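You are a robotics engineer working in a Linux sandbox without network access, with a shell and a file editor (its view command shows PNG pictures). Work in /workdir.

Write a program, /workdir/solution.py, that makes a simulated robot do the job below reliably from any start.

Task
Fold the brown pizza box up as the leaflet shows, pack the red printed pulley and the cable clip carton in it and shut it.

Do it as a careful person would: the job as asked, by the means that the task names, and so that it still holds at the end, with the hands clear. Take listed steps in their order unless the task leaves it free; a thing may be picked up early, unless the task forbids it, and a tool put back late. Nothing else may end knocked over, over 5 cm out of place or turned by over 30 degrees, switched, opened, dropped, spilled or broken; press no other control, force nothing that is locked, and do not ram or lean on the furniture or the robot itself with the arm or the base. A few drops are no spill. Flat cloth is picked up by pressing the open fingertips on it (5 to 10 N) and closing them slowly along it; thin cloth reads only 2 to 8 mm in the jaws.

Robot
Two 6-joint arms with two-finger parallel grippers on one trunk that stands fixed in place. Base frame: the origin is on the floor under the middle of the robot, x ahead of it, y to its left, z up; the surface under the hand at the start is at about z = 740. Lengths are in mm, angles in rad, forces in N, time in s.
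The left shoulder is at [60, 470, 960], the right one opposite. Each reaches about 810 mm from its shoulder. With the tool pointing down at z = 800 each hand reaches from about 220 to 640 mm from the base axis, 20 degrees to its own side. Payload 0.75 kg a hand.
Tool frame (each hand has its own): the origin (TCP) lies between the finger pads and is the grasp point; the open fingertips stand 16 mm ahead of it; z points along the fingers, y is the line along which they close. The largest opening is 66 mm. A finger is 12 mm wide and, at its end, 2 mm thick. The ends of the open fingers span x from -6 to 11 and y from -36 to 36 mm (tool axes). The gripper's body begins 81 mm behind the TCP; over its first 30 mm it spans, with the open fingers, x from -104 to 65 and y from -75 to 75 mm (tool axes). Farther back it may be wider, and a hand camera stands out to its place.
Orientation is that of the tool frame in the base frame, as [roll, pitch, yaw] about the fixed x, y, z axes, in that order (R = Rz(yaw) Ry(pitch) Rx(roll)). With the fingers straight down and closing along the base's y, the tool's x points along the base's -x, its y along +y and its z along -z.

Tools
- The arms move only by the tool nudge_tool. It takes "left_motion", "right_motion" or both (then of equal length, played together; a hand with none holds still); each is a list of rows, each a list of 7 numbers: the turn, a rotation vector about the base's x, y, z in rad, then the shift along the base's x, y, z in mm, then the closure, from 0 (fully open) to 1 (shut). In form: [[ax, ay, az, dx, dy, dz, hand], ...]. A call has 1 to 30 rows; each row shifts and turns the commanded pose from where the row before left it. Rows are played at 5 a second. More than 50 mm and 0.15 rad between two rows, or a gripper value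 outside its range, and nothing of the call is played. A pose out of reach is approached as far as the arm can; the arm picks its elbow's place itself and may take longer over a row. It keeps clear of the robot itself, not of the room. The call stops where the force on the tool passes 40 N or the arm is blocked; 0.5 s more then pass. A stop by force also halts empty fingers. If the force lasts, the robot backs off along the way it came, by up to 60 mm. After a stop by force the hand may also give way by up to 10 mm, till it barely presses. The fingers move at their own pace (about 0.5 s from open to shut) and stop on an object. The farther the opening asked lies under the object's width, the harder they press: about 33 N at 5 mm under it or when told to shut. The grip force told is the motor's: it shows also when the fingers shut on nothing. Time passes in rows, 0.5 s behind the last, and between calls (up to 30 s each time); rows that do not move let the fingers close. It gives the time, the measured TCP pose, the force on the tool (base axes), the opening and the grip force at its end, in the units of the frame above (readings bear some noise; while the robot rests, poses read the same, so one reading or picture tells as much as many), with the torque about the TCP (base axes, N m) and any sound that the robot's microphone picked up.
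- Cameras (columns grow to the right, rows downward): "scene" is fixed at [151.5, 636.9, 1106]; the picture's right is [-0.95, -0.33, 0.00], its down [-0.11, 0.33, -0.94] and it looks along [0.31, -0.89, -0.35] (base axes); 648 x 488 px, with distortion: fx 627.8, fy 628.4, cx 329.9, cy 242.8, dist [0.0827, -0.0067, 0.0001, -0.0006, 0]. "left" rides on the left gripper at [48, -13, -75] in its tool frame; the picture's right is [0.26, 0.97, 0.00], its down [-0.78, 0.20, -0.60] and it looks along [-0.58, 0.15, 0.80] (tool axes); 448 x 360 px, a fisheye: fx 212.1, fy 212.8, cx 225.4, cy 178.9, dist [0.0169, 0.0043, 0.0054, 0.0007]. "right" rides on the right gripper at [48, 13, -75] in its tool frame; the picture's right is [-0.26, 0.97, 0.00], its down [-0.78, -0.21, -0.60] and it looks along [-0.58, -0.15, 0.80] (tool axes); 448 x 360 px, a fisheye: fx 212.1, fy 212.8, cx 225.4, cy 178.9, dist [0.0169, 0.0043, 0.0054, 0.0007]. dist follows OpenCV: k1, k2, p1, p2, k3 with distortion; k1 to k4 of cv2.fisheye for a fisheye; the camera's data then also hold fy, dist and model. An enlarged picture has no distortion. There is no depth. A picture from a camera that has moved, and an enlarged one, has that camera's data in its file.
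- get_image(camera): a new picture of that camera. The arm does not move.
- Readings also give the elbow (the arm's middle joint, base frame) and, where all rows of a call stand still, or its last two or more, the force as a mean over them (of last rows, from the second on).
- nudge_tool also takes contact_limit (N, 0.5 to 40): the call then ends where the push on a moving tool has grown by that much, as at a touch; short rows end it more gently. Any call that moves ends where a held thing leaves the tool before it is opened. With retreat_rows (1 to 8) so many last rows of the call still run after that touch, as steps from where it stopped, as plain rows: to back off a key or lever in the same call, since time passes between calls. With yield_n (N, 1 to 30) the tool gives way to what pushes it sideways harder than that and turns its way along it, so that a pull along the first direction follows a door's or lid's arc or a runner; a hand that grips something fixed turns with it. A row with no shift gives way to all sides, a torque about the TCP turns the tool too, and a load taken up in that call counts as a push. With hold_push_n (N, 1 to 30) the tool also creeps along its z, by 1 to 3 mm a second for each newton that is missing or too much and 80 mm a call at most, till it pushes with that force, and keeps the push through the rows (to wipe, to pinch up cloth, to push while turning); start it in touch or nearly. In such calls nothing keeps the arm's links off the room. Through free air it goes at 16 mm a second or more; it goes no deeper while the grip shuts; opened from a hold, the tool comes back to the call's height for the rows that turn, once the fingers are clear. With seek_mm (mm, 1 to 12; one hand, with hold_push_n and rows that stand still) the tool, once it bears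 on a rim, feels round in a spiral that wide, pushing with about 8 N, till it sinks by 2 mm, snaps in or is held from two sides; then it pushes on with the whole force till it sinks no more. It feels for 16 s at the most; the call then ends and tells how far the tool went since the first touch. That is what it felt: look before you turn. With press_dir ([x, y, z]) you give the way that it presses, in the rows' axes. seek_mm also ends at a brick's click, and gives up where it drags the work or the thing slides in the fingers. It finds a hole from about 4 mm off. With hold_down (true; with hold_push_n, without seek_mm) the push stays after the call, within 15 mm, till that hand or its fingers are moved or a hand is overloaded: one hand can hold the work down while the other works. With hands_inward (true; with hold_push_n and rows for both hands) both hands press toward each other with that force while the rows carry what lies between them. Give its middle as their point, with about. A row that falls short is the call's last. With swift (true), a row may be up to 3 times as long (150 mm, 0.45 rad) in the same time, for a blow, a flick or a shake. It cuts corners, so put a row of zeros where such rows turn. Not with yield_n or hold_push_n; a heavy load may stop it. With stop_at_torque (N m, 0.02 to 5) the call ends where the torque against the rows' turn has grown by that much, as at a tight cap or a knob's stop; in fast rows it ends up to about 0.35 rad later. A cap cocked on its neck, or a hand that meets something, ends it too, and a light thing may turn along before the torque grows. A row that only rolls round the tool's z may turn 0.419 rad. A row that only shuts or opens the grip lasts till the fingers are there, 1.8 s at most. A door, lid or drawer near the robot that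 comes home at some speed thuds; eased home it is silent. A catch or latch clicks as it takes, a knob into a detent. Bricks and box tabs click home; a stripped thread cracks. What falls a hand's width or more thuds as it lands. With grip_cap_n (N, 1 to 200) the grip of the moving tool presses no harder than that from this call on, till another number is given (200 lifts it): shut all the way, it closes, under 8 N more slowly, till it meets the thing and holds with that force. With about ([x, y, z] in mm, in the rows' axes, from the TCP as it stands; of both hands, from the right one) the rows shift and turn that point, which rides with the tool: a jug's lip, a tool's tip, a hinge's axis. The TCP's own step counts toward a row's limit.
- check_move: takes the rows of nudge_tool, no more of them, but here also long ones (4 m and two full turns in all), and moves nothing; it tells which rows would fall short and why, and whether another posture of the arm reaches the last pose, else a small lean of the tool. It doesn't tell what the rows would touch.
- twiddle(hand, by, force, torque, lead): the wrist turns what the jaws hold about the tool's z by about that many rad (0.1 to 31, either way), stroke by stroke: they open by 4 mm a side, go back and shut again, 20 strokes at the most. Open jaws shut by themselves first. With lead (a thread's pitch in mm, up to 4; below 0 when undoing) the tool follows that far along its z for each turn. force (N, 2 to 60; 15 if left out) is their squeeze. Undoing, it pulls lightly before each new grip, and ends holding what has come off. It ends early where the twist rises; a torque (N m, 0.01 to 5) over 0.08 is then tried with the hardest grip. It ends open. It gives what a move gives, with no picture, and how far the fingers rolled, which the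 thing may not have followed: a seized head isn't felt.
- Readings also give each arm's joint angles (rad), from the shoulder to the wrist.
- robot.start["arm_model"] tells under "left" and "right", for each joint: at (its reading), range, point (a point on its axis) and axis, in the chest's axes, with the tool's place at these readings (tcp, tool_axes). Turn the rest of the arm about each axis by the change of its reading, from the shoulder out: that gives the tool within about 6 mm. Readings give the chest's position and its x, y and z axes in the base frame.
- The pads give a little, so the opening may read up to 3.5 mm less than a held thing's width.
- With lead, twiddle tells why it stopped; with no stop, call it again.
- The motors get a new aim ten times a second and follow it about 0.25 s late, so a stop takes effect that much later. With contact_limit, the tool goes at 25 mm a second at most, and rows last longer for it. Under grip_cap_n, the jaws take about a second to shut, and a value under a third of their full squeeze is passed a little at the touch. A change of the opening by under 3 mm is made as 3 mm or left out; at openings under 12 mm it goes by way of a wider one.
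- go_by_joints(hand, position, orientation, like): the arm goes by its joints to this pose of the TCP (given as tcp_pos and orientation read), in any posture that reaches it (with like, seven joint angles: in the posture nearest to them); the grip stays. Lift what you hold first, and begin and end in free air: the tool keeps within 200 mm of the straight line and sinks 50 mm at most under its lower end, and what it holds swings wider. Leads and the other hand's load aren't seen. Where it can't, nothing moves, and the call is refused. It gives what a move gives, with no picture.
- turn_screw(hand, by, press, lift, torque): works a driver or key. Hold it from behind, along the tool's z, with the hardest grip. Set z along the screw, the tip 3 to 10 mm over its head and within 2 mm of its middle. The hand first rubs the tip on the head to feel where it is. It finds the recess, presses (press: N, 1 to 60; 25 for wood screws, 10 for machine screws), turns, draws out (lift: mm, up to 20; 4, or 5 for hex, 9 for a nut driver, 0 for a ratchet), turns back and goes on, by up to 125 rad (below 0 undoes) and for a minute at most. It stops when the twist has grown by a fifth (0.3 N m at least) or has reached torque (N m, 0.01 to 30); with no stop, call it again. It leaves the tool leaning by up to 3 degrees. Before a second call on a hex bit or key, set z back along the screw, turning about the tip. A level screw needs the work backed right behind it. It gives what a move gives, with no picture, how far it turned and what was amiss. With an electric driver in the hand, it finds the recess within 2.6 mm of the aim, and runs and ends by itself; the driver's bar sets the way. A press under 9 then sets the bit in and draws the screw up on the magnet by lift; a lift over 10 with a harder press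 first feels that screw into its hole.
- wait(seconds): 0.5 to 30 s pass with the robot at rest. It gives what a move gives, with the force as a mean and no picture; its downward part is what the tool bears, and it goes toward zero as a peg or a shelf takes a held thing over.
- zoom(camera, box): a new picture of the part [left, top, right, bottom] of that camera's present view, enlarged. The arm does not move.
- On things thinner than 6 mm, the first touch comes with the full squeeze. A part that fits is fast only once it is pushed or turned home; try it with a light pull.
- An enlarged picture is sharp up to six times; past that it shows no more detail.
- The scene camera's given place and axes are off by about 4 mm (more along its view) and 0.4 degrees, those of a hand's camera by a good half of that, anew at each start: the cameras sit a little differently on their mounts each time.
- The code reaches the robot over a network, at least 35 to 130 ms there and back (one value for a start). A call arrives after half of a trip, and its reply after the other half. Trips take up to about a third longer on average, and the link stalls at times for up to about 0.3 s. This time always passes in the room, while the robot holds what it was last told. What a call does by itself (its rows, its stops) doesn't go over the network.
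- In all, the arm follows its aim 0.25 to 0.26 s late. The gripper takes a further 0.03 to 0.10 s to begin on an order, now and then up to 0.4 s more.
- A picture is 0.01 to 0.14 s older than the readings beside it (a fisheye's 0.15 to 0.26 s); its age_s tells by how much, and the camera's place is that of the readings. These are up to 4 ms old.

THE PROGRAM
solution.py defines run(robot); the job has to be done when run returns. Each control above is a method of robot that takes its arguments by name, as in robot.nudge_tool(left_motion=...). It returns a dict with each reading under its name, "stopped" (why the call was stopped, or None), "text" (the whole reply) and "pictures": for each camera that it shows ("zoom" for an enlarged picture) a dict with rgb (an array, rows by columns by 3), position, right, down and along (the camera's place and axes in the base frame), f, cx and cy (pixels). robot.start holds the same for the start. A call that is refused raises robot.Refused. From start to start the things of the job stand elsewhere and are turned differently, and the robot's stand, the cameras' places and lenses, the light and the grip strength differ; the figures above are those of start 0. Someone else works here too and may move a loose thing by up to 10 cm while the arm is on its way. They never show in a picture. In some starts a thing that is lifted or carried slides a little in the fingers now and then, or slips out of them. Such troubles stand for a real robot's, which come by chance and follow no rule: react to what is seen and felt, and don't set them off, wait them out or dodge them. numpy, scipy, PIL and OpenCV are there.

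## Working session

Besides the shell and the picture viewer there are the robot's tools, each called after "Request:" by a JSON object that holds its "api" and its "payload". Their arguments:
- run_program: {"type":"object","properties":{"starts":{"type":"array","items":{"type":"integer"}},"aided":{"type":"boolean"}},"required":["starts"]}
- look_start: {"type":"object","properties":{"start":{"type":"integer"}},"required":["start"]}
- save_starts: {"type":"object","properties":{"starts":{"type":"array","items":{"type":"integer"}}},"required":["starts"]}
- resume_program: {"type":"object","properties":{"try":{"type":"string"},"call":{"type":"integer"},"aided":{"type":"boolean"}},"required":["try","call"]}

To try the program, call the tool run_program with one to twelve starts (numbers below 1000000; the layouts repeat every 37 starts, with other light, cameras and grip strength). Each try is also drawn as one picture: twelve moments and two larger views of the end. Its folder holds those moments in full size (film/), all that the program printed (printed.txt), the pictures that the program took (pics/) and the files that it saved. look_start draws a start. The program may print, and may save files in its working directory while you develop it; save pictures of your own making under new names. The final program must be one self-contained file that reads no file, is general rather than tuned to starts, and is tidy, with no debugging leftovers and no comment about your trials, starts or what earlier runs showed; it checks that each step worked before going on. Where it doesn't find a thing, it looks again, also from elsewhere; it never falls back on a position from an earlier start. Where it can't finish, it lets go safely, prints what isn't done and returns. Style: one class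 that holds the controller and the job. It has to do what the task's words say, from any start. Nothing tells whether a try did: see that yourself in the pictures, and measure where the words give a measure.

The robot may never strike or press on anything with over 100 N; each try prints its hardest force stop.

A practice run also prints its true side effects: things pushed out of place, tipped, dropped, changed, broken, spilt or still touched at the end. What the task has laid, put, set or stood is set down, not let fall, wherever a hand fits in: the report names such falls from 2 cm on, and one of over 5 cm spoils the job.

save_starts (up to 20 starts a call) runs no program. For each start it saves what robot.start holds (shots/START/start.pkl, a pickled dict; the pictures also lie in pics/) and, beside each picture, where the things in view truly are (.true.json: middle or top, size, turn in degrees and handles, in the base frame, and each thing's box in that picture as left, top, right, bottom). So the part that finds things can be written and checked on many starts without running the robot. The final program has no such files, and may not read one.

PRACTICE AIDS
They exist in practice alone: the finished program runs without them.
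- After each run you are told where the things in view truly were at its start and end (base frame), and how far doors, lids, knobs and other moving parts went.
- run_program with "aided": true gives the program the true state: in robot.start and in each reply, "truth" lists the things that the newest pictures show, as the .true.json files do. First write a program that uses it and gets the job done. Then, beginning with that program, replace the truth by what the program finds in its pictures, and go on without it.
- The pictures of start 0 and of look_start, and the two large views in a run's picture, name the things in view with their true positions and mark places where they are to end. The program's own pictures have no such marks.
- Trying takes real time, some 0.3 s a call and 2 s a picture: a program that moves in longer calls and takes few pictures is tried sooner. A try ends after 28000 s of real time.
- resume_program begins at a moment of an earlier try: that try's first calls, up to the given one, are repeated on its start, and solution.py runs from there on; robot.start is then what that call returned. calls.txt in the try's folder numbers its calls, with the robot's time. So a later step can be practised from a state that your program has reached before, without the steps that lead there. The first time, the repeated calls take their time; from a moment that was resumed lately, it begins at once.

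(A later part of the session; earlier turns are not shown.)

```bash
cd /workdir/dev; cat p1_head.py p2_motion.py
```

```text
"""Fold the pizza box as its leaflet shows, pack the pulley and the carton, and shut it.

Lengths are in mm, forces in N. The box frame has its origin under the middle of the box's floor,
X toward the far side wall and Y toward the front wall.
"""
from contextlib import suppress
from itertools import product
from types import SimpleNamespace

import cv2
import numpy as np
from scipy.spatial.transform import Rotation

HANDS = ("left", "right")
OTHER = {"left": "right", "right": "left"}
OUTWARD = {"left": 1, "right": -1}
TABLE = 740.0
CARD = 2.6
EX, EY, EZ = np.eye(3)

# The arms: joints in use, their dead band from friction (rad) and their stiffness (N mm / rad).
JOINTS = [0, 1, 3, 4, 5, 6]
DEAD_BAND = np.array([3.0, 11.5, 7.0, 3.0, 4.0, 2.0]) * 1e-3
STIFFNESS = np.array([65.0, 240.0, 380.0, 50.0, 120.0, 40.0]) * 1e3
SPAN = 66.0
TIP = np.array([4.0, 0.0, 16.0])
HOLD, SHOVE = 23.0, 15.0
GOOD_FIT = 0.55


def mirrored(half):
    return half + [(-x, y) for x, y in reversed(half)]


# The blank lying flat: panel -> parent, a point of its crease, the axis that folds it up, its outline.
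PANELS = {
    "floor": (None, (0, 0), EZ, mirrored([(81.5, -86.6), (81.5, 86.6)])),
    "front": ("floor", (0, 86.6), EX, mirrored([(81.5, 86.6), (81.5, 135.6)])),
    "rim": ("front", (0, 135.6), EX, mirrored([(78.7, 135.6), (78.7, 142.5)])),
    "inner": ("rim", (0, 142.5), EX, mirrored([(78.7, 142.5), (75.5, 189.1), (61.5, 189.1), (60, 192),
                                               (28.5, 192), (27, 189.1)])),
    "back": ("floor", (0, -86.6), -EX, mirrored([(81.5, -135.7), (81.5, -86.6)])),
    "lid": ("back", (0, -135.7), -EX, mirrored([(77.4, -298.7), (77.4, -135.7)])),
    "flap": ("lid", (0, -298.7), -EX, mirrored([(60.5, -339), (72, -298.7)])),
}
SIDES = {"near": -1, "far": 1}
for _side, _sign in SIDES.items():
    for _part, _parent, _crease, _axis, _outline in (
        ("wall", "floor", (81.5, 0), -_sign * EY, [(81.5, -83.3), (130.5, -83.3), (130.5, 83.3), (81.5, 83.3)]),
        ("front ear", _side + " wall", (0, 83.3), EX,
         [(84.5, 83.3), (128.5, 83.3), (128.5, 122.3), (118, 142.6), (84.5, 142.6)]),
        ("back ear", _side + " wall", (0, -83.3), -EX,
         [(84.5, -140.3), (118.5, -140.3), (128.5, -120.5), (128.5, -83.3), (84.5, -83.3)]),
        ("wing", "lid", (77.4, 0), -_sign * EY,
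         [(77.4, -290.9), (118, -276.4), (118, -187.4), (110, -171), (100, -156), (89, -146.5), (77.4, -141.8)]),
    ):
        PANELS[f"{_side} {_part}"] = (_parent, (_sign * _crease[0], _crease[1]), _axis,
                                      [(_sign * x, y) for x, y in _outline][::_sign])

# The things to pack: the colour channel that marks them, their outline, the part of their top that lacks
# that colour, their width in the jaws and their place along Y in the box.
ITEM_HEIGHT = 17.0
ITEMS = {
    "carton": SimpleNamespace(channel=2, levels=(0.1, 0.35), outline=mirrored([(21, -35), (21, 35)]),
                              plain=[(-21, -35), (7, -35), (7, 35), (-21, 35)], width=42, slot=-29),
    "pulley": SimpleNamespace(channel=0, levels=(0.55, 0.85), plain=None, width=48, slot=40,
                              outline=[(24 * np.cos(a), 24 * np.sin(a)) for a in np.arange(16) * np.pi / 8]),
}

# The estimate: the box's x, y and yaw, each crease's angle, and for each hand the offsets of its joints
# and of its camera on the mount. The last six numbers take up the play of the arm in a single picture.
CREASE = {name: 2 + index for index, name in enumerate(PANELS) if index}
OFFSETS = {"left": slice(17, 23), "right": slice(29, 35)}
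MOUNT = {"left": slice(23, 29), "right": slice(35, 41)}
PLAY = slice(41, 47)


class Trouble(Exception):
    """A step that can't be finished."""


def unit(v):
    v = np.asarray(v, float)
    return v / np.linalg.norm(v)


def spin(vector):
    return cv2.Rodrigues(np.asarray(vector, float))[0]


def turn(axis, degrees):
    return spin(np.asarray(axis, float) * np.radians(degrees))


def rotvec(matrix):
    return Rotation.from_matrix(matrix).as_rotvec()


def frame(rotation=np.eye(3), position=(0, 0, 0)):
    pose = np.eye(4)
    pose[:3, :3], pose[:3, 3] = rotation, position
    return pose


def carry(pose, points):
    return np.asarray(points, float) @ pose[:3, :3].T + pose[:3, 3]


def nudged(pose, twist):
    return frame(spin(twist[3:]) @ pose[:3, :3], pose[:3, 3] + twist[:3])


def raised(waypoint, height):
    return SimpleNamespace(**{**vars(waypoint), "pose": nudged(waypoint.pose, np.r_[height * EZ, 0, 0, 0])})


def twist_between(a, b):
    return np.r_[b[:3, 3] - a[:3, 3], rotvec(b[:3, :3] @ a[:3, :3].T)]


def attitude(yaw, lean_x=0.0, lean_y=0.0):
    """Fingers down, closing along Y turned by yaw, the wrist leaning toward +X and +Y (degrees)."""
    return turn(EX, -lean_y) @ turn(EY, lean_x) @ turn(EZ, yaw) @ np.diag([-1.0, 1.0, -1.0])


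def project(lens, points):
    """Pixels of points given in the axes of a fisheye camera."""
    radius = np.hypot(points[..., 0], points[..., 1]) + 1e-9
    angle = np.arctan2(radius, points[..., 2])
    bent = angle * np.polyval([*lens["dist"][3::-1], 1], angle ** 2) / radius
    return points[..., :2] * bent[..., None] * (lens["f"], lens["fy"]) + (lens["cx"], lens["cy"])


def sample(image, pixels):
    pixels = np.clip(pixels, -9, 2000).astype(np.float32)
    return cv2.remap(image, pixels[..., 0], pixels[..., 1], cv2.INTER_LINEAR)


def strongest_step(image, usable, pixels, normals, reach, least, most=np.inf):
    """Along each normal, how far off the image drops most steeply, and whether that is a clear edge."""
    offsets = np.arange(-reach - 2, reach + 2.01, 0.5)
    line = pixels[:, None] + normals[:, None] * offsets[:, None]
    values, valid = sample(image, line), sample(usable, line) > 0.99
    drop = (values[:, :-6] - values[:, 6:]) * (valid[:, :-6] & valid[:, 3:-3] & valid[:, 6:])
    drop[drop > most] = 0
    nearness = 1 - 0.3 * (offsets[4:-4] / reach) ** 2
    best, row = (drop[:, 1:-1] * nearness).argmax(1) + 1, np.arange(len(pixels))
    before, peak, after = drop[row, best - 1], drop[row, best], drop[row, best + 1]
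    fine = np.clip(0.25 * (before - after) / np.minimum(before - 2 * peak + after, -1e-6), -0.5, 0.5)
    return offsets[best + 3] + fine, (peak > least) & (before > 0) & (after > 0)


def climb(score, start, steps, scales):
    """Step each number up and down, in ever smaller steps, as long as the score grows."""
    best, value = np.array(start, float), score(start)
    for scale in scales:
        for _ in range(8):
            before = value
            for step in np.diag(steps)[np.flatnonzero(steps)] * scale:
                for trial in (best + step, best - step):
                    gained = score(trial)
                    if gained > value:
                        best, value = trial, gained
                        break
            if value == before:
                break
    return best


def painted(shape, polygons):
    mask = np.zeros(shape, np.uint8)
    for polygon in np.round(polygons * 8).astype(np.int32):
        cv2.fillPoly(mask, [polygon], 1, shift=3)
    return mask


def ring(outline, count=48):
    """A fixed number of points round an outline, its corners among them."""
    corners = np.array([*outline, outline[0]], float)
    steps = np.minimum(np.arange(count) / (count // len(outline)), len(outline))
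    return np.column_stack([np.interp(steps, np.arange(len(corners)), values) for values in corners.T])


def along_outline(outline, step):
    """Points along a counter-clockwise outline, with their tangents and outward normals."""
    outline, found = np.array(outline, float), []
    for a, b in zip(outline, np.roll(outline, -1, 0)):
        length = np.linalg.norm(b - a)
        if length > 8:
            count, (tx, ty) = max(1, int(length / step)), (b - a) / length
            for share in (np.arange(count) + 0.5) / count:
                found.append([[*(a + (b - a) * share), CARD / 2], [tx, ty, 0], [ty, -tx, 0]])
    return np.array(found).reshape(-1, 3, 3)


GROUND = frame(position=TABLE * EZ)
RINGS = {name: ring(panel[3]) for name, panel in PANELS.items()}
EDGES = {name: along_outline(panel[3], 6) for name, panel in PANELS.items()}


class Job:
    def __init__(self, robot):
        self.robot = robot
        self.reading = robot.start
        self.arms = {hand: self.make_arm(hand) for hand in HANDS}
        self.start_estimate()
        self.bearing, self.locked, self.room = np.zeros(3), False, None
        for hand, arm in self.arms.items():
            arm.goal = self.pose(hand)

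    # ------------------------------------------------------------------ the arms

    def make_arm(self, hand):
        model, chest = self.reading["arm_model"][hand], np.array(self.reading["chest position"])
        axes = np.array(model["axis"])[JOINTS]
        home = np.array(model["at"])[JOINTS]
        tool = Rotation.from_matrix(np.array(model["tool_axes"]).T).as_matrix()
        return SimpleNamespace(
            home=home, limits=np.array(model["range"])[JOINTS], points=np.array(model["point"])[JOINTS] + chest,
            axes=axes / np.linalg.norm(axes, axis=1)[:, None], tool=frame(tool, np.array(model["tcp"]) + chest),
            joints=home, command=self.read_pose(hand), goal=None, heading=np.zeros(6), bias=np.zeros(6),
            push=np.zeros(3), width=SPAN)

    def read_pose(self, hand):
        rotation = Rotation.from_euler("xyz", self.reading[hand + "_orientation"]).as_matrix()
        return frame(rotation, self.reading[hand + "_tcp_pos"])

    def read_joints(self, hand):
        return np.array(self.reading[hand + "_joint angles"])[JOINTS]

    def force(self, hand):
        return np.array(self.reading[hand + "_force"])

    def opening(self, hand):
        return self.reading[hand + "_gripper_width"]

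    def forward(self, hand, joints):
        """The tool's pose and Jacobian at these joint angles."""
        arm, pose, axes, points = self.arms[hand], np.eye(4), [], []
        for axis, point, angle in zip(arm.axes, arm.points, joints - arm.home):
            axes.append(pose[:3, :3] @ axis)
            points.append(carry(pose, point))
            rotation = spin(axis * angle)
            pose = pose @ frame(rotation, point - rotation @ point)
        pose, axes = pose @ arm.tool, np.array(axes)
        return pose, np.vstack([np.cross(axes, pose[:3, 3] - points).T, axes.T])

    def inverse(self, hand, pose, joints):
        """Joint angles for a pose, sought from the given ones; their Jacobian; what is missing in mm."""
        scale = np.array([1, 1, 1, 200, 200, 200.0])
        for _ in range(30):
            now, jacobian = self.forward(hand, joints)
            error = twist_between(now, pose) * scale
            if np.abs(error).max() < 0.02:
                break
            weighted = jacobian * scale[:, None]
            step = np.linalg.solve(weighted.T @ weighted + 9 * np.eye(6), weighted.T @ error)
            joints = joints + step * min(1, 0.3 / np.abs(step).max())
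        return joints, jacobian, np.abs(error).max()

    def pose(self, hand):
        """Where the tool truly is, by its reading and the offsets found for its joints."""
        jacobian = self.forward(hand, self.read_joints(hand))[1]
        return nudged(self.read_pose(hand), jacobian @ self.joint_offsets(hand))

    def tip(self, hand, finger=0):
        """A fingertip (finger -1 or 1), or the point between both, in the box frame."""
        point = TIP + EY * finger * self.opening(hand) / 2
        return carry(np.linalg.inv(self.box_frame()) @ self.pose(hand), point)

    def aim(self, point, rotation, width=0.0, finger=0, stride=45.0, push=(0, 0, 0), base=None):
        """A waypoint that brings a fingertip to a point of the box frame, pushing with a force."""
        base = self.box_frame() if base is None else base
        position = np.asarray(point, float) - rotation @ (TIP + EY * finger * width / 2)
        return SimpleNamespace(pose=base @ frame(rotation, position), width=width, stride=stride,
                               push=base[:3, :3] @ np.asarray(push, float))

    def shifted(self, hand, shift=(0, 0, 0), width=None, stride=45.0, push=(0, 0, 0)):
        """A waypoint at the hand's present goal, shifted along the box frame's axes."""
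        arm, axes = self.arms[hand], self.box_frame()[:3, :3]
        return SimpleNamespace(pose=nudged(arm.goal, np.r_[axes @ shift, 0, 0, 0]), stride=stride,
                               width=arm.width if width is None else width, push=axes @ np.asarray(push, float))

    def rows_for(self, hand, waypoints):
        """The rows that take a hand through the waypoints, each with the arm's state after it."""
        arm, rows = SimpleNamespace(**vars(self.arms[hand])), []
        for point in waypoints:
            start, start_push, way = arm.goal, arm.push, twist_between(arm.goal, point.pose)
            count = int(max(1, np.ceil(np.linalg.norm(way[:3]) / point.stride - 0.01),
                            np.ceil(np.linalg.norm(way[3:]) / 0.13)))
            for share in np.arange(1, count + 1) / count:
                pose = nudged(start, way * share)
                joints, jacobian, missing = self.inverse(hand, pose, arm.joints)
                if missing > 3 or (joints < arm.limits[:, 0]).any() or (joints > arm.limits[:, 1]).any():
                    raise Trouble(f"the {hand} hand can't reach {pose[:3, 3].round()}")
                arm.heading = np.clip(arm.heading + (joints - arm.joints) / 0.0015, -1, 1)
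                arm.joints, arm.goal, arm.push = joints, pose, start_push + (point.push - start_push) * share
                lead = arm.bias + DEAD_BAND * arm.heading - self.joint_offsets(hand) + jacobian[:3].T @ arm.push / STIFFNESS
                command = self.forward(hand, joints + lead)[0] @ np.linalg.inv(self.forward(hand, joints)[0]) @ pose
                step = twist_between(arm.command, command)
                parts = int(max(1, np.ceil(np.linalg.norm(step[:3]) / 49.5), np.ceil(np.linalg.norm(step[3:]) / 0.148)))
                for _ in range(parts):
                    arm.command, arm.width = nudged(arm.command, step / parts), point.width
                    row = [*(step[3:] / parts), *(step[:3] / parts), 1 - point.width / SPAN]
                    rows.append(([float(value) for value in row], dict(vars(arm))))
        return rows

    def move(self, tracks, free=False, **options):
        """Play waypoints (hand -> list) together. A hand that ends in free air learns how far it sags."""
        plans = {hand: self.rows_for(hand, waypoints) for hand, waypoints in tracks.items()}
        count = max(map(len, plans.values()))
        for plan in plans.values():
            plan += [([0.0] * 6 + plan[-1][0][6:], plan[-1][1])] * (count - len(plan))
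        for first in range(0, count, 30):
            motion = {hand + "_motion": [row for row, _ in plan[first:first + 30]] for hand, plan in plans.items()}
            try:
                self.reading = self.robot.nudge_tool(**motion, **options)
            except self.robot.Refused as refusal:
                raise Trouble(f"a move was refused: {refusal}") from refusal
            for hand, plan in plans.items():
                vars(self.arms[hand]).update(plan[:first + 30][-1][1])
            if self.reading["stopped"] or "short by" in self.reading["text"]:
                for hand in HANDS if self.reading["stopped"] else tracks:
                    self.start_afresh(hand)
                raise Trouble(self.reading["stopped"] or "a hand fell short of its way")
        for hand in tracks if free else ():
            if np.linalg.norm(self.force(hand)) < 12:
                self.learn_sag(hand)

    def start_afresh(self, hand):
        """After a stop the robot's command is the measured pose."""
        arm = self.arms[hand]
        arm.command, arm.goal, arm.joints = self.read_pose(hand), self.pose(hand), self.read_joints(hand)
        arm.heading, arm.push = np.zeros(6), np.zeros(3)

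    def learn_sag(self, hand):
        arm = self.arms[hand]
        jacobian = self.forward(hand, arm.joints)[1] * np.array([1, 1, 1, 200, 200, 200.0])[:, None]
        error = twist_between(self.pose(hand), arm.goal) * [1, 1, 1, 200, 200, 200]
        arm.bias = arm.bias + 0.7 * np.linalg.solve(jacobian.T @ jacobian + 900 * np.eye(6), jacobian.T @ error)

    def lag(self, hand):
        """How far the tool is from its goal, along the box frame's axes."""
        return self.box_frame()[:3, :3].T @ (self.pose(hand)[:3, 3] - self.arms[hand].goal[:3, 3])

    def touch_down(self, hand, height, push, finger=0):
        """Lower a fingertip onto a surface at about this height of the box frame and keep pushing on it."""
        arm, before, feel = self.arms[hand], self.force(hand)[2], (0, 0, -4)
        slope = np.abs(arm.goal[2, 0]) * 5
        gap = self.tip(hand, finger)[2] - self.lag(hand)[2] - height - slope
        self.move({hand: [self.shifted(hand, (0, 0, -gap), stride=12), self.shifted(hand, (0, 0, -gap), push=feel)]})
        for _ in range(6):
            if self.force(hand)[2] - before > 5:
                arm.goal, arm.joints, arm.heading = self.pose(hand), self.read_joints(hand), np.zeros(6)
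                self.move({hand: [self.shifted(hand, push=-push * EZ)] * 4})
                return self.tip(hand, finger)[2]
            self.move({hand: [self.shifted(hand, (0, 0, -2), push=feel)]})
        raise Trouble(f"the {hand} hand finds nothing to bear on")
```

```bash
cd /workdir/dev; cat p3_vision.py
```

```text
    # ------------------------------------------------------------------ seeing

    def start_estimate(self):
        self.state = np.zeros(47)
        hand = [0.006, 0.008, 0.008, 0.025, 0.025, 0.06] + [2.5] * 3 + [0.004] * 3
        self.spread = np.diag(np.array([1, 1, 1] + [0.05] * 14 + hand + hand + [1] * 6, float) ** 2)

    def joint_offsets(self, hand):
        return self.state[OFFSETS[hand]]

    def box_frame(self, state=None):
        x, y, yaw = (self.state if state is None else state)[:3]
        return frame(turn(EZ, yaw), (x, y, TABLE))

    def angle(self, panel):
        return self.state[CREASE[panel]]

    def loosen(self, indices, sigmas):
        """Admit that these numbers of the estimate may have changed."""
        indices = np.arange(len(self.state))[indices]
        self.spread[indices, indices] += np.square(sigmas)

    def expect(self, angles, sigma):
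        """Take creases to stand at about these angles from now on."""
        for panel, angle in angles.items():
            index = CREASE[panel]
            self.spread[index], self.spread[:, index] = 0, 0
            self.state[index], self.spread[index, index] = angle, sigma ** 2

    def folded(self, state=None, **angles):
        """For each panel, the transform from the flat blank to its place in the box frame."""
        state, poses = self.state if state is None else state, {"floor": np.eye(4)}
        for name, index in CREASE.items():
            parent, crease, axis, _ = PANELS[name]
            rotation, point = turn(axis, angles.get(name, state[index])), np.array([*crease, CARD / 2])
            poses[name] = poses[parent] @ frame(rotation, point - rotation @ point)
        return poses

    def picture(self, hand):
        """A picture of a hand's camera, with what the fits need of it."""
        shot = self.robot.get_image(camera=hand)["pictures"][hand]
        return self.prepared(hand, shot)

    def prepared(self, hand, shot):
        rgb = shot["rgb"].astype(np.float32) + 4
        bright = rgb.max(2)
        dark = (cv2.GaussianBlur(bright, (0, 0), 1) < 0.36 * np.percentile(bright, 80)).astype(np.uint8)
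        dark = cv2.dilate(cv2.morphologyEx(dark, cv2.MORPH_OPEN, np.ones((5, 5))), np.ones((5, 5)))
        axes = Rotation.from_matrix(np.column_stack([shot["right"], shot["down"], shot["along"]])).as_matrix()
        tool = self.read_pose(hand)
        return SimpleNamespace(
            hand=hand, lens=shot, rgb=rgb, tool=tool, mount=np.linalg.inv(tool) @ frame(axes, shot["position"]),
            jacobian=self.forward(hand, self.read_joints(hand))[1], width=self.opening(hand),
            brown=cv2.GaussianBlur(np.log(rgb[..., 0] / rgb[..., 2]), (0, 0), 0.8),
            light=cv2.GaussianBlur(np.log(rgb.mean(2)), (0, 0), 0.6), usable=(1 - dark).astype(np.float32))

    def camera(self, view, state=None):
        """The camera's true pose in the base frame."""
        state = self.state if state is None else state
        tool = nudged(view.tool, view.jacobian @ state[OFFSETS[view.hand]] + state[PLAY])
        return tool @ nudged(view.mount, state[MOUNT[view.hand]])

    def box_to_camera(self, view, state=None):
        return np.linalg.inv(self.camera(view, state)) @ self.box_frame(state)

    def in_camera(self, view, names, points, state):
        """Points of the flat blank, each on its named panel, in the camera's axes."""
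        to_camera, placed = self.box_to_camera(view, state), np.empty_like(points)
        for name, pose in self.folded(state).items():
            placed[names == name] = carry(to_camera @ pose, points[names == name])
        return placed

    def rings(self, state=None, heights=(0, CARD)):
        """The outlines of the panels' faces in the box frame."""
        return np.array([carry(pose, np.c_[RINGS[name], np.full(len(RINGS[name]), height)])
                         for name, pose in self.folded(state).items() for height in heights])

    def box_mask(self, view, state=None):
        """Where the box shows in the picture, by the estimate."""
        pixels = project(view.lens, carry(self.box_to_camera(view, state), self.rings(state)))
        return painted(view.brown.shape, pixels).astype(np.float32)

    def silhouette(self, view, state):
        """Points of the box's outline against its background: panel, point of the blank, pixel, normal."""
        names = np.concatenate([[name] * len(edges) for name, edges in EDGES.items()])
        points, tangents, outward = np.concatenate(list(EDGES.values())).transpose(1, 0, 2)

        def pixels_of(places):
            return project(view.lens, self.in_camera(view, names, places, state))

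        pixels = pixels_of(points)
        normals = (pixels_of(points + tangents) - pixels)[:, ::-1] * (1, -1)
        long_enough = np.linalg.norm(normals, axis=1) > 0.15
        normals /= np.linalg.norm(normals, axis=1)[:, None] + 1e-9
        mask = self.box_mask(view, state)
        normals *= np.where(sample(mask, (pixels + 5 * normals)[None])[0]
                            > sample(mask, (pixels - 5 * normals)[None])[0], -1, 1)[:, None]
        outer_face = np.sign(((pixels_of(points + EZ) - pixels) * normals).sum(1))
        points = points + np.outer(outer_face, EZ) * CARD / 2
        pixels = pixels_of(points)
        across = pixels[:, None] + normals[:, None] * np.array([-3, 2, 4])[:, None]
        inside, beside, beyond = sample(mask, across).T
        keep = (inside > 0.5) & (beside < 0.1) & (beyond < 0.1) & long_enough & (sample(view.usable, across).min(1) > 0.99)
        return names[keep], points[keep], pixels[keep], normals[keep]

    def fit(self, view, reaches, measure):
        """Refine the estimate on edges that measure(state, reach) finds; returns the share that fits."""
        self.spread[PLAY], self.spread[:, PLAY], self.state[PLAY] = 0, 0, 0
        self.loosen(PLAY, [0.5] * 3 + [0.003] * 3)
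        prior, state, knowledge = self.state, self.state.copy(), np.linalg.inv(self.spread)
        steps = np.r_[[0.05] * 17, [1e-4] * 6 + [0.05] * 3 + [1e-4] * 3 + [1e-4] * 6 + [0.05] * 3 + [1e-4] * 3,
                      [0.05] * 3 + [1e-4] * 3]
        active = np.r_[:17, OFFSETS[view.hand], MOUNT[view.hand], PLAY]
        for reach in reaches:
            residuals, expected = measure(state, reach)
            misfit = residuals(state)
            if len(misfit) < 12:
                return 0.0
            slopes = np.zeros((len(misfit), len(state)))
            for index in active:
                slopes[:, index] = (residuals(state + np.eye(len(state))[index] * steps[index]) - misfit) / steps[index]
            change = np.zeros(len(state))
            for _ in range(5):
                weights = 1 / (1 + ((misfit + slopes @ change) / (reach / 5)) ** 2) / max(1.0, reach / 4) ** 2
                normal = knowledge + slopes.T @ (slopes * weights[:, None])
                change = -np.linalg.solve(normal, slopes.T @ (weights * misfit) + knowledge @ (state - prior))
            state = state + change
        share = np.sum(np.abs(residuals(state)) < 1.2) / expected
        if share > GOOD_FIT:
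            self.state, self.spread = state, np.linalg.inv(normal)
        return share

    def fit_box(self, view, reach=12):
        def measure(state, reach):
            names, points, pixels, normals = self.silhouette(view, state)
            if not len(names):
                return lambda _: np.zeros(0), 1
            offsets, clear = strongest_step(view.brown, view.usable, pixels, normals, reach, 0.09, 1.0)
            edges = pixels + normals * offsets[:, None]
            return (lambda trial: ((project(view.lens, self.in_camera(view, names, points, trial)) - edges)
                                   * normals).sum(1)[clear]), len(names)

        self.loosen(OFFSETS[view.hand], [0.001, 0.0015, 0.0015, 0.004, 0.004, 0.006])
        return self.fit(view, [r for r in (28, 20, 12, 8, 5, 3) if r <= reach], measure)

    def gauge(self, view, panel, angles):
        """Of these angles, the one at which a panel's free edges lie on the picture's edges, and how well they do."""
        _, crease, axis, _ = PANELS[panel]
        edges = EDGES[panel][np.abs((EDGES[panel][:, 0, :2] - crease) @ np.cross(EZ, axis)[:2]) > 8]
        to_camera, scores = self.box_to_camera(view), []
        for angle in angles:
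            pose = to_camera @ self.folded(**{panel: angle})[panel]
            pixels, ahead = (project(view.lens, carry(pose, points)) for points in (edges[:, 0], edges[:, 0] + edges[:, 1]))
            normals = (ahead - pixels)[:, ::-1] * (1, -1)
            lengths = np.linalg.norm(normals, axis=1)
            line = pixels[:, None] + (normals / (lengths[:, None] + 1e-9))[:, None] * np.arange(-4, 4.1)[:, None]
            light, brown = sample(view.light, line), sample(view.brown, line)
            step = np.maximum(np.abs(light[:, 3:] - light[:, :-3]) / 0.25, np.abs(brown[:, 3:] - brown[:, :-3]) / 0.2)
            clear = np.clip(step * (1 - (np.arange(6) - 2.5) ** 2 / 25), 0, 1).max(1)
            scores.append(np.sum((clear - 0.45) * np.minimum(lengths, 1.5) * (sample(view.usable, line).min(1) > 0.99)))
        scores = np.array(scores) / len(edges)
        best = scores.argmax()
        near = (np.abs(angles - angles[best]) < 10) * np.clip(scores - 0.8 * scores[best], 0, None) + 1e-9 * (angles == angles[best])
        return np.average(angles, weights=near), scores[best]

    def fit_fingers(self, view):
        """Find the camera's place on its mount from the outline of the open fingers."""
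        back, lines = np.arange(2, 34, 2.0), []
        for sign in (-1, 1):
            half, middle = view.width / 2, (4, sign * (view.width / 2 + 4), -4)
            for x, y, z in ((9 + 0.21 * back, half + 1.2 + 0.46 * back, 16 - back),
                            (-1 - 0.385 * back, half + 0.083 * back, 16 - back),
                            (np.arange(1.0, 8), np.full(7, half), np.full(7, 16))):
                line = np.c_[x, sign * y, z]
                lines.append(np.stack([line, line + (line[1] - line[0]), np.tile(middle, (len(line), 1))]))
        lines = np.concatenate(lines, 1)

        def pixels_of(points, state):
            return project(view.lens, carry(np.linalg.inv(nudged(view.mount, state[MOUNT[view.hand]])), points))

        def measure(state, reach):
            pixels, ahead, inside = pixels_of(lines, state)
            normals = (ahead - pixels)[:, ::-1] * (1, -1)
            normals *= (np.sign(((pixels - inside) * normals).sum(1)) / np.linalg.norm(normals, axis=1))[:, None]
            level = cv2.GaussianBlur(view.rgb.mean(2), (0, 0), 0.6) / np.percentile(view.rgb.mean(2), 80)
            offsets, clear = strongest_step(-level, np.ones_like(level), pixels, normals, reach, 0.15)
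            edges = pixels + normals * offsets[:, None]
            return (lambda trial: ((pixels_of(lines[0], trial) - edges) * normals).sum(1)[clear]), len(pixels)

        return self.fit(view, (12, 8, 5, 3), measure)

    def from_above(self, view, image, height, low, high, cell):
        """An image laid out on a level plane: rows run along the base's x, columns along its y."""
        x, y = np.meshgrid(np.arange(low[0], high[0], cell), np.arange(low[1], high[1], cell), indexing="ij")
        plane = np.stack([x, y, np.full(x.shape, TABLE + height)], -1)
        return sample(image, project(view.lens, carry(np.linalg.inv(self.camera(view)), plane)))

    def table_tint(self, view):
        brown, seen = (self.from_above(view, image, 0, (260, -250), (640, 250), 5) for image in (view.brown, view.usable))
        return np.percentile(brown[seen > 0.99], 15) if (seen > 0.99).any() else np.median(view.brown)

    def find_box(self, views, yaws):
        """Search the table for the box, folded as the estimate has it, at about these yaws; then fit it."""
        rings, laid_out = self.rings(heights=(0,))[:, ::2], []
        for view in views:
            tint = view.brown - self.table_tint(view)
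            evidence = np.clip((tint - 0.2) / 0.1, -1, 1) * view.usable * np.where(tint > 1, -1, 1)
            laid_out.append((view.lens, np.linalg.inv(self.camera(view)), np.ascontiguousarray(evidence[::4, ::4])))

        def score(place):
            box = self.box_frame(place)
            return sum(evidence[painted(evidence.shape, project(lens, carry(to_camera @ box, rings)) / 4) > 0].sum()
                       for lens, to_camera, evidence in laid_out)

        grid = sorted(product(range(260, 541, 40), range(-200, 281, 40), yaws), key=score)
        self.state[:3] = max((climb(score, place, np.ones(3), (16, 8, 4, 2)) for place in grid[-6:]), key=score)
        self.loosen(slice(0, 3), [40, 40, 10])
        return max([self.fit_box(view, 28) for view in views])

    def measure_room(self, views):
        """Where the table's orange edging runs near the robot and to the left, and the caddy stands to the right."""
        low, high, orange, teal = np.array([150, -600]), np.array([620, 560]), 0, 0
        for view in views:
            red, green, blue = np.log(view.rgb).transpose(2, 0, 1)
            edging = (view.brown - self.table_tint(view) > 0.6) & (red - green < 0.6)
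            caddy = (green - red > 0.5) & (green - blue > -0.3)
            orange = np.maximum(orange, self.from_above(view, edging * view.usable, 0, low, high, 2))
            teal = np.maximum(teal, self.from_above(view, caddy * view.usable, 0, low, high, 2))
        x, y = np.arange(low[0], high[0], 2), np.arange(low[1], high[1], 2)
        near = x[((orange[:, abs(y) < 350] > 0.5).sum(1) > 12) & (x < 320)]
        left = y[((orange[x > 320] > 0.5).sum(0) > 12) & (y > 100)]
        right = y[((teal > 0.5).sum(0) > 12) & (y < -150)]
        return SimpleNamespace(near=near.max(initial=200), left=left.min(initial=450), right=right.max(initial=-500))

    def look(self, hand, reach=12):
        """Take a picture and bring the estimate up to date with it."""
        view = self.picture(hand)
        self.loosen(slice(0, 3), [2, 2, 0.7])
        if self.fit_box(view, reach) <= GOOD_FIT:
            raise Trouble("the box does not look as expected")
        return view

    def judge(self, hand, *guesses):
        """Take a picture and adopt the guess of crease angles that fits it best; returns the picture and its index."""
        view, before, outcomes = self.picture(hand), (self.state, self.spread), []
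        for guess in guesses:
            self.state, self.spread = before[0].copy(), before[1].copy()
            self.expect(guess, 8)
            self.loosen(slice(0, 3), [3, 3, 1.5])
            outcomes.append((self.fit_box(view, 20), self.state, self.spread))
        best = int(np.argmax([share for share, _, _ in outcomes]))
        if outcomes[best][0] <= GOOD_FIT:
            self.state, self.spread = before
            raise Trouble("the box does not look as expected")
        _, self.state, self.spread = outcomes[best]
        return view, best

    def read_crease(self, view, panel, low, high):
        """A crease's angle, measured anew if the picture shows the panel's edges clearly."""
        angle, clarity = self.gauge(view, panel, np.arange(low, high, 2.0))
        if clarity > 0.22:
            self.expect({panel: angle}, 3)
        return self.angle(panel)

    def find_item(self, view, name, floor=0.0):
        """The best match for a thing to pack in this picture: its quality, and x, y and yaw in the base frame."""
        item, top = ITEMS[name], floor + ITEM_HEIGHT
        tint = np.log(view.rgb[..., item.channel] / np.delete(view.rgb, item.channel, 2).max(2))
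        colour = np.clip((cv2.GaussianBlur(tint, (0, 0), 0.7) - item.levels[0]) / np.ptp(item.levels), 0, 1)
        colour = colour * (view.rgb.max(2) > 0.15 * np.percentile(view.rgb, 80))
        evidence = (colour - (1 - colour) * view.usable).astype(np.float32)
        low, eye = np.array([200, -420]), self.camera(view)[:3, 3]
        blobs = cv2.connectedComponentsWithStats((self.from_above(view, evidence, top, low, (780, 420), 2) > 0.2).astype(np.uint8))
        best = (0.0, None)
        for area, middle in zip(blobs[2][1:, cv2.CC_STAT_AREA] * 4, blobs[3][1:, ::-1] * 2 + low):
            if not 300 < area < 7000:
                continue
            corner = middle - 90
            patch = cv2.morphologyEx(self.from_above(view, evidence, top, corner, corner + 179.5, 1), cv2.MORPH_CLOSE, np.ones((5, 5)))

            def mask_at(place):
                def drawn(outline, depth=0.0):
                    points = np.array(outline) @ turn(EZ, place[2])[:2, :2].T + place[:2]
                    points = points + (eye[:2] - points) * depth / (eye[2] - TABLE - top + depth)
                    return np.round((points - corner)[:, ::-1] * 16).astype(np.int32)

                mask = np.zeros(patch.shape, np.uint8)
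                cv2.fillConvexPoly(mask, cv2.convexHull(np.r_[drawn(item.outline), drawn(item.outline, ITEM_HEIGHT)]), 1, shift=4)
                if item.plain:
                    cv2.fillConvexPoly(mask, drawn(item.plain), 0, shift=4)
                return mask > 0

            def score(place):
                return patch[mask_at(place)].sum()

            starts = [np.r_[middle - turn(EZ, yaw)[:2, 0] * 7, yaw] for yaw in range(0, 360, 30)] if item.plain else [np.r_[middle, 0]]
            steps = np.array([1, 1, 1.5 if item.plain else 0])
            place = max((climb(score, start, steps, (8, 4)) for start in starts), key=score)
            place = climb(score, place, steps, (2, 1, 0.5))
            mask = mask_at(place)
            around = (cv2.dilate(mask.astype(np.uint8), np.ones((25, 25))) > 0) & ~mask
            quality = np.clip(patch[mask], 0, 1).sum() / (mask.sum() + ((patch[around] + 1) / 2).sum())
            best = max(best, (quality, place), key=lambda found: found[0])
        return best
```

```bash
cd /workdir/dev; cat p4_job.py
```

```text
    # ------------------------------------------------------------------ folding

    def hold(self, hand, point, rotation):
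        """Press the card onto the table with a shut hand."""
        self.move({hand: [self.aim((*point, z), rotation) for z in (75, 14)]}, free=True)
        self.touch_down(hand, CARD, 16)
        self.bearing = -16 * EZ
        for force in (HOLD + 6, HOLD):
            self.bearing = self.bearing + self.box_frame()[:3, :3].T @ self.force(hand) - force * EZ
            self.move({hand: [self.shifted(hand, push=self.bearing)] * 4})

    def let_go(self, hand):
        self.move({hand: [self.shifted(hand), self.shifted(hand, (0, 0, 75))]})

    def leaning(self, hand, places, yaw=-90, least=10):
        """An attitude in the base frame that leans toward the shoulder as far as it takes to reach these places."""
        ways = self.arms[hand].points[0][:2] - np.array(places)[:, :2]
        way = ways[np.linalg.norm(ways, axis=1).argmax()]
        lean = max(least, np.degrees(np.arcsin(np.clip((np.linalg.norm(way) - 550) / 216, 0, 0.62))))
        way = unit(way) if lean > least else unit(way * (0, 1))
        return turn(np.cross(EZ, (*way, 0)), lean) @ attitude(yaw)

    def drag(self, target, spots):
        """Slide the box to x, y and yaw under both hands, which bear on these spots of it."""
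        start = self.state[:3].copy()
        distance = np.linalg.norm((target - start) * (1, 1, 3))
        stages = [self.box_frame(place) for place in np.linspace(start, target, int(distance / 12) + 2)]
        paths = {hand: np.array([carry(stage, (*spot, 0)) - TABLE * EZ for stage in stages]) for hand, spot in spots.items()}
        rotations = {hand: self.leaning(hand, path, least=15) for hand, path in paths.items()}
        self.move({hand: [self.aim(path[0] + z * EZ, rotations[hand], base=GROUND) for z in (90, 16)]
                   for hand, path in paths.items()}, free=True)
        tracks = {}
        for hand, path in paths.items():
            self.touch_down(hand, CARD, 7)
            offset = self.arms[hand].goal[:3, 3] - self.aim(path[0], rotations[hand], base=GROUND).pose[:3, 3]
            pull = 2.5 * (path[-1] - path[0]) / max(np.linalg.norm(path[-1] - path[0]), 10)
            tracks[hand] = [self.aim(point + offset, rotations[hand], push=pull - 7 * EZ, base=GROUND) for point in path[1:]]
            tracks[hand] += [self.aim(path[-1] + offset + z * EZ, rotations[hand], push=-down * EZ, base=GROUND)
                             for z, down in ((0, 5), (0, 5), (6, 0), (40, 0))]
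        self.move(tracks)
        self.state[:3] = target
        self.loosen(slice(0, 3), [8, 8, 3])

    def hook(self, panel, hand, level, rotation):
        """The geometry of catching a panel's free edge with one open finger."""
        _, crease, axis, outline = PANELS[panel]
        out = np.cross(EZ, axis)
        root = np.array([*crease, 0]) * np.abs(out) + level * np.abs(axis)
        finger = np.sign(rotation[:, 1] @ out)

        def at(reach, z, inward=0.0, down=0.0, stride=45.0, width=SPAN):
            return self.aim(root + reach * out + z * EZ, rotation, width, finger, stride, -inward * out - down * EZ)

        def brace(force):
            return self.shifted(OTHER[hand], push=force * out + self.bearing)

        return at, brace, (np.array(outline) @ out[:2]).max() - root @ out, finger

    def crack(self, panel, hand, level, rotation):
        """Shove a flat panel's edge and raise it till its crease gives, so that it stays a little off the table."""
        at, brace, length, finger = self.hook(panel, hand, level, rotation)
        self.move({hand: [at(length - 8, 75), at(length - 8, 20)]}, free=True)
        self.look(hand)
        clearing = [at(length - 8, 9), at(length + 22, 9, stride=8)] if panel.startswith("far") else []
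        self.move({hand: clearing + [at(length + 5, 8)]}, free=True)
        ground = self.touch_down(hand, 0, 9, finger)
        shares = (0.2, 0.4, 0.7, 1)
        self.move({hand: [at(length, ground, SHOVE * share, 9) for share in shares],
                   OTHER[hand]: [brace(0.7 * SHOVE * (share - 0.2)) for share in shares]})
        start, goal, height = self.tip(hand, finger), 0.0, 0.0
        for step in range(7):
            goal += np.clip(0.6 * (0.39 * length - height), 2.5, 8) if step else 0.36 * length
            self.move({hand: [at(np.sqrt(length ** 2 - height ** 2) - 2, ground + goal, SHOVE, 0, 2.5)]})
            tip = self.tip(hand, finger)
            height = tip[2] - start[2]
            if height > 0.33 * length or np.linalg.norm((tip - start)[:2]) > 12:
                break
        peak = np.arcsin(np.clip(height / length, 0, 0.9))
        easing = ((0.2, 0.9), (0.4, 0.7), (0.6, 0.5), (0.8, 0.3), (0.9, 0.1))
        self.move({hand: [at(length * np.cos(peak * (1 - back)), ground + length * np.sin(peak * (1 - back)), share * SHOVE)
                          for back, share in easing] + [at(length + 7, ground + 4)],
                   OTHER[hand]: [brace(0.56 * SHOVE * share) for _, share in easing] + [brace(0)]})
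        self.expect({panel: 4}, 3)

    def bend(self, panel, hand, level, rotation, peak, dwell=0):
        """Reach under a panel's raised edge with one open finger and bend it over to the peak angle."""
        at, brace, length, finger = self.hook(panel, hand, level, rotation)
        first = np.radians(self.angle(panel))
        edge, ground = length * np.cos(first), max(length * np.sin(first) - 10, 0)
        self.move({hand: [at(edge + 7, max(ground, 8))]}, free=True)
        ground = self.touch_down(hand, 0, 4, finger) if ground < 4 else ground
        reserve = length * np.sin(first) - ground
        self.move({hand: [at(edge, ground, force, 2) for force in (3, 6)]})
        angles = np.linspace(first, np.radians(70), 14)
        forces = np.interp(angles - first, np.radians([0, 15, 35, 55]), [8, 13, 11, 6])
        self.move({hand: [at(length * np.cos(a) - 1, length * np.sin(a) - reserve, force) for a, force in zip(angles, forces)],
                   OTHER[hand]: [brace(0.5 * force) for force in forces]})
        radius = length - 10
        angles = np.radians(np.linspace(75, peak, 8))
        self.move({hand: [at(radius * np.cos(a) + 1.3 * np.sin(a), 1.3 + radius * np.sin(a) - 1.3 * np.cos(a),
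                             5 * np.sin(a), -5 * np.cos(a), width=30) for a in angles],
                   OTHER[hand]: [brace(0)]})
        self.dwell(dwell)
        self.move({hand: [at(0, length, width=30), at(30, length + 12, width=30), at(34, length + 40, width=30)]})

    def behind(self, panel, point, angle, rotation, depth, force=0.0, width=0.0, finger=0, **others):
        """A waypoint at which a finger (0: both, shut), reaching this deep behind a panel, holds it at an angle."""
        pose = self.folded(**{panel: angle}, **others)[panel]
        normal = pose[:3, 2]
        corners = [(x, side * y, -back) for back in (0, depth) for x in (-5 - 0.385 * back, 5 + 0.21 * back)
                   for y in (0.083 * back, 1.2 + 0.46 * back) for side in ([finger] if finger else (-1, 1))]
        standoff = (corners @ rotation.T @ normal).max()
        return self.aim(carry(pose, (*point, -standoff)), rotation, width, finger, push=force * normal)

    def sweep_ear(self, ear, hand, rotation, peak, dwell=4):
        """Push a standing ear inward about its crease, low down so that its wall stays upright."""
        point = np.sign(PANELS[ear][3][0]) * (93, 128)
        finger = np.sign(rotation[0, 1] * point[0])

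        def at(angle, force=0.0, width=30):
            return self.behind(ear, point, angle, rotation, 30, force, width, finger)

        start = at(self.angle(ear) - 26, width=48)
        self.move({hand: [raised(start, 60), raised(start, 12)]}, free=True)
        self.move({hand: [at(angle, 1) for angle in np.linspace(self.angle(ear) - 10, peak, 14)]})
        self.dwell(dwell)
        self.move({hand: [at(peak - 30), at(peak - 60), raised(at(peak - 65), 60)]})
        self.expect({ear: 0.59 * peak}, 6)

    def dwell(self, seconds):
        """Keep a fold held, so that the card sets."""
        for start in range(0, seconds, 30):
            self.reading = self.robot.wait(seconds=min(30, seconds - start))

    def check_grip(self, hand, width, thing):
        if not max(0.8, width - 4) < self.opening(hand) < width + 4:
            raise Trouble(f"the {hand} hand has no proper hold of {thing}")

    def grip_wall(self, hand, level, rotation):
        """Take the near wall between the fingers from above."""
        self.move({hand: [self.aim((-88, level, z), rotation, SPAN) for z in (85, 50)]}, free=True)
        self.move({hand: [self.aim((-88, level, 22), rotation, SPAN)]}, free=True)
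        self.move({hand: [self.aim((x, level, 22), rotation, width) for x, width in ((-86, 40), (-83, 20), (-81.5, 0), (-81.5, 0))]})
        self.check_grip(hand, CARD, "the near wall")

    def on_inner(self, x, angles, rotation, width, side, force, reach=178, stride=45.0):
        """A waypoint at which one fingertip bears on the back of the inner wall."""
        pose = self.folded(front=angles[0], rim=angles[1], inner=angles[2])["inner"]
        return self.aim(carry(pose, (x, reach, 0)), rotation, width, side * np.sign(rotation[1, 1]), stride, force * pose[:3, 2])

    def raise_front(self, place):
        grip, lean, x = attitude(-90, 0, -25), attitude(0, 0, 33), -44
        finger = np.sign(lean[1, 1])
        self.move({"right": [self.aim((-81.5, 0, 50), grip, stride=8),
                             self.aim((-81.5, 0, 50), grip, stride=12, base=self.box_frame(place))]})
        self.state[:3] = place
        self.move({"right": [self.aim((-81.5, 0, 50), grip)],
                   "left": [self.aim((x, 205, z), lean, 44, finger) for z in (90, 16)]}, free=True)
        self.move({"left": [self.aim((x, 202, 8), lean, 44, finger)]}, free=True)
        ground = self.touch_down("left", 0, 3, finger)
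        self.move({"left": [self.aim((x, 180, ground + 1), lean, 44, finger, 5)]})
        self.move({"right": [self.aim((-81.5, 0, 22), grip, stride=5)] + [self.aim((-81.5, 0, 22), grip, push=-15 * EZ)] * 2})
        track = []
        for front in range(10, 91, 3):
            give = np.interp(front, [0, 20, 45], [0, 20, 12])
            pose = self.folded(front=front, rim=0.6 * give, inner=0.45 * give)["inner"]
            slope = np.radians(max(52, front + 1.05 * give))
            tip = carry(pose, (x, 192, 0)) - np.interp(front, [10, 40], [18, 14]) * np.array([0, np.cos(slope), np.sin(slope)])
            push = np.interp(front, [10, 20, 60], [2.5, 4.5, 3]) * (turn(EX, front + 10) @ EZ)
            track.append(self.aim(tip + ground * EZ, lean, 44, finger, push=push))
        self.move({"left": track})

    def slide_box(self, place):
        """Take the box by its front wall and slide it to x, y and yaw."""
        grip, start = attitude(0), self.state[:3].copy()
        self.move({"left": [self.aim((0, 83, z), grip, 40) for z in (100, 62)]}, free=True)
        self.move({"left": [self.aim((0, 83, 24), grip, 40)] * 3 + [self.aim((0, 83, 24), grip)] * 2})
        self.check_grip("left", 9, "the front wall")
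        count = int(np.linalg.norm((place - start) * (1, 1, 3)) / 20) + 2
        stages = [self.box_frame(stage) for stage in np.linspace(start, place, count)]
        self.move({"left": [self.aim((0, 83, 27), grip, base=stage) for stage in stages]
                   + [self.aim((0, 83, 23), grip, base=stages[-1])]})
        self.state[:3] = place
        self.loosen(slice(0, 3), [5, 5, 3])
        self.move({"left": [self.aim((0, 83, 23), grip, 30)] * 2 + [self.aim((0, 83, 75), grip, 30)]})

    def on_lid(self, back, lid, point, rotation, width=0.0, side=0, force=0.0, along=0.0, off=0.0):
        """A waypoint at which a fingertip bears on the lid's outside, at X and a distance from its crease."""
        pose = self.folded(back=back, lid=lid)["lid"]
        return self.aim(carry(pose, (point[0], -135.7 - point[1], -off)), rotation, width, side * np.sign(rotation[1, 1]),
                        push=pose[:3, :3] @ (0, along, force))

    def against(self, panel, point, rotation, width=0.0, side=0, force=0.0, off=0.0, stride=45.0, **angles):
        """A waypoint at which a fingertip (the one toward side * Y) bears on a panel's outside at these crease angles."""
        pose = self.folded(**angles)[panel]
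        return self.aim(carry(pose, (*point, -off)), rotation, width, side * np.sign(rotation[1, 1]), stride, force * pose[:3, 2])

    def raise_back(self):
        """Lift the lid by its flap, pulling it taut so that the back wall's crease gives, then push the wall upright."""
        def on_flap(back, lid, flap, width=0.0, pull=0.0, depth=26):
            poses = self.folded(back=back, lid=lid, flap=flap)
            return self.aim(carry(poses["flap"], (0, -339 + depth, CARD / 2)), attitude(0, 0, back + lid + flap - 90), width,
                            push=poses["lid"][:3, :3] @ (0, -pull, 0.25 * pull))

        flap = self.angle("flap") + 5
        self.move({"right": [on_flap(0, 0, flap, 30, depth=depth) for depth in (-40, -8)]}, free=True)
        self.move({"right": [on_flap(0, 0, flap, 30)] * 3 + [on_flap(0, 0, flap)] * 2})
        self.check_grip("right", CARD, "the flap")
        lifts = np.arange(2, 52, 4)
        self.move({"right": [on_flap(lift - lid, lid, flap - lift / 3, pull=pull) for lift, lid, pull
                             in zip(lifts, np.interp(lifts, [0, 25, 50], [0, 10, 5]), np.interp(lifts, [0, 14, 38, 50], [0, 9, 9, 3]))]})
        self.dwell(3)

        def under(back, lid, force=0.0, reach=145):
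            return self.against("lid", (0, -135.7 - reach), attitude(0, 0, -45 - back / 9), SPAN, -1, force, back=back, lid=lid)

        self.move({"right": [on_flap(back, 1, flap - back / 3) for back in (36, 26, 16)] + [on_flap(16, 1, flap - 12, SPAN)] * 3
                   + [under(4, 0)]})
        self.move({"right": [under(back, 8, 2) for back in range(6, 91, 12)] + [under(90, lid, 3) for lid in (16, 24, 32)]})
        self.dwell(8)
        self.move({"right": [under(back, lid) for back, lid in ((90, 15), (75, 12), (60, 12), (45, 10))]
                   + [under(45, 10, reach=175), under(45, 5, reach=225)]})

    def astride(self, lid, flap, force=0.0, off=0.0, back=89):
        """A waypoint with one fingertip on the lid and the other on its flap, which it pushes in."""
        poses = self.folded(back=back, lid=lid, flap=flap)
        top, front = carry(poses["lid"], (0, -278, 0)), carry(poses["flap"], (0, -327, -off))
        _, ahead, up = front - top
        return self.aim((top + front) / 2, attitude(0, 0, np.degrees(np.arctan2(-up, ahead))), np.hypot(ahead, up),
                        push=poses["lid"][:3, :3] @ (0, force, 1))
```

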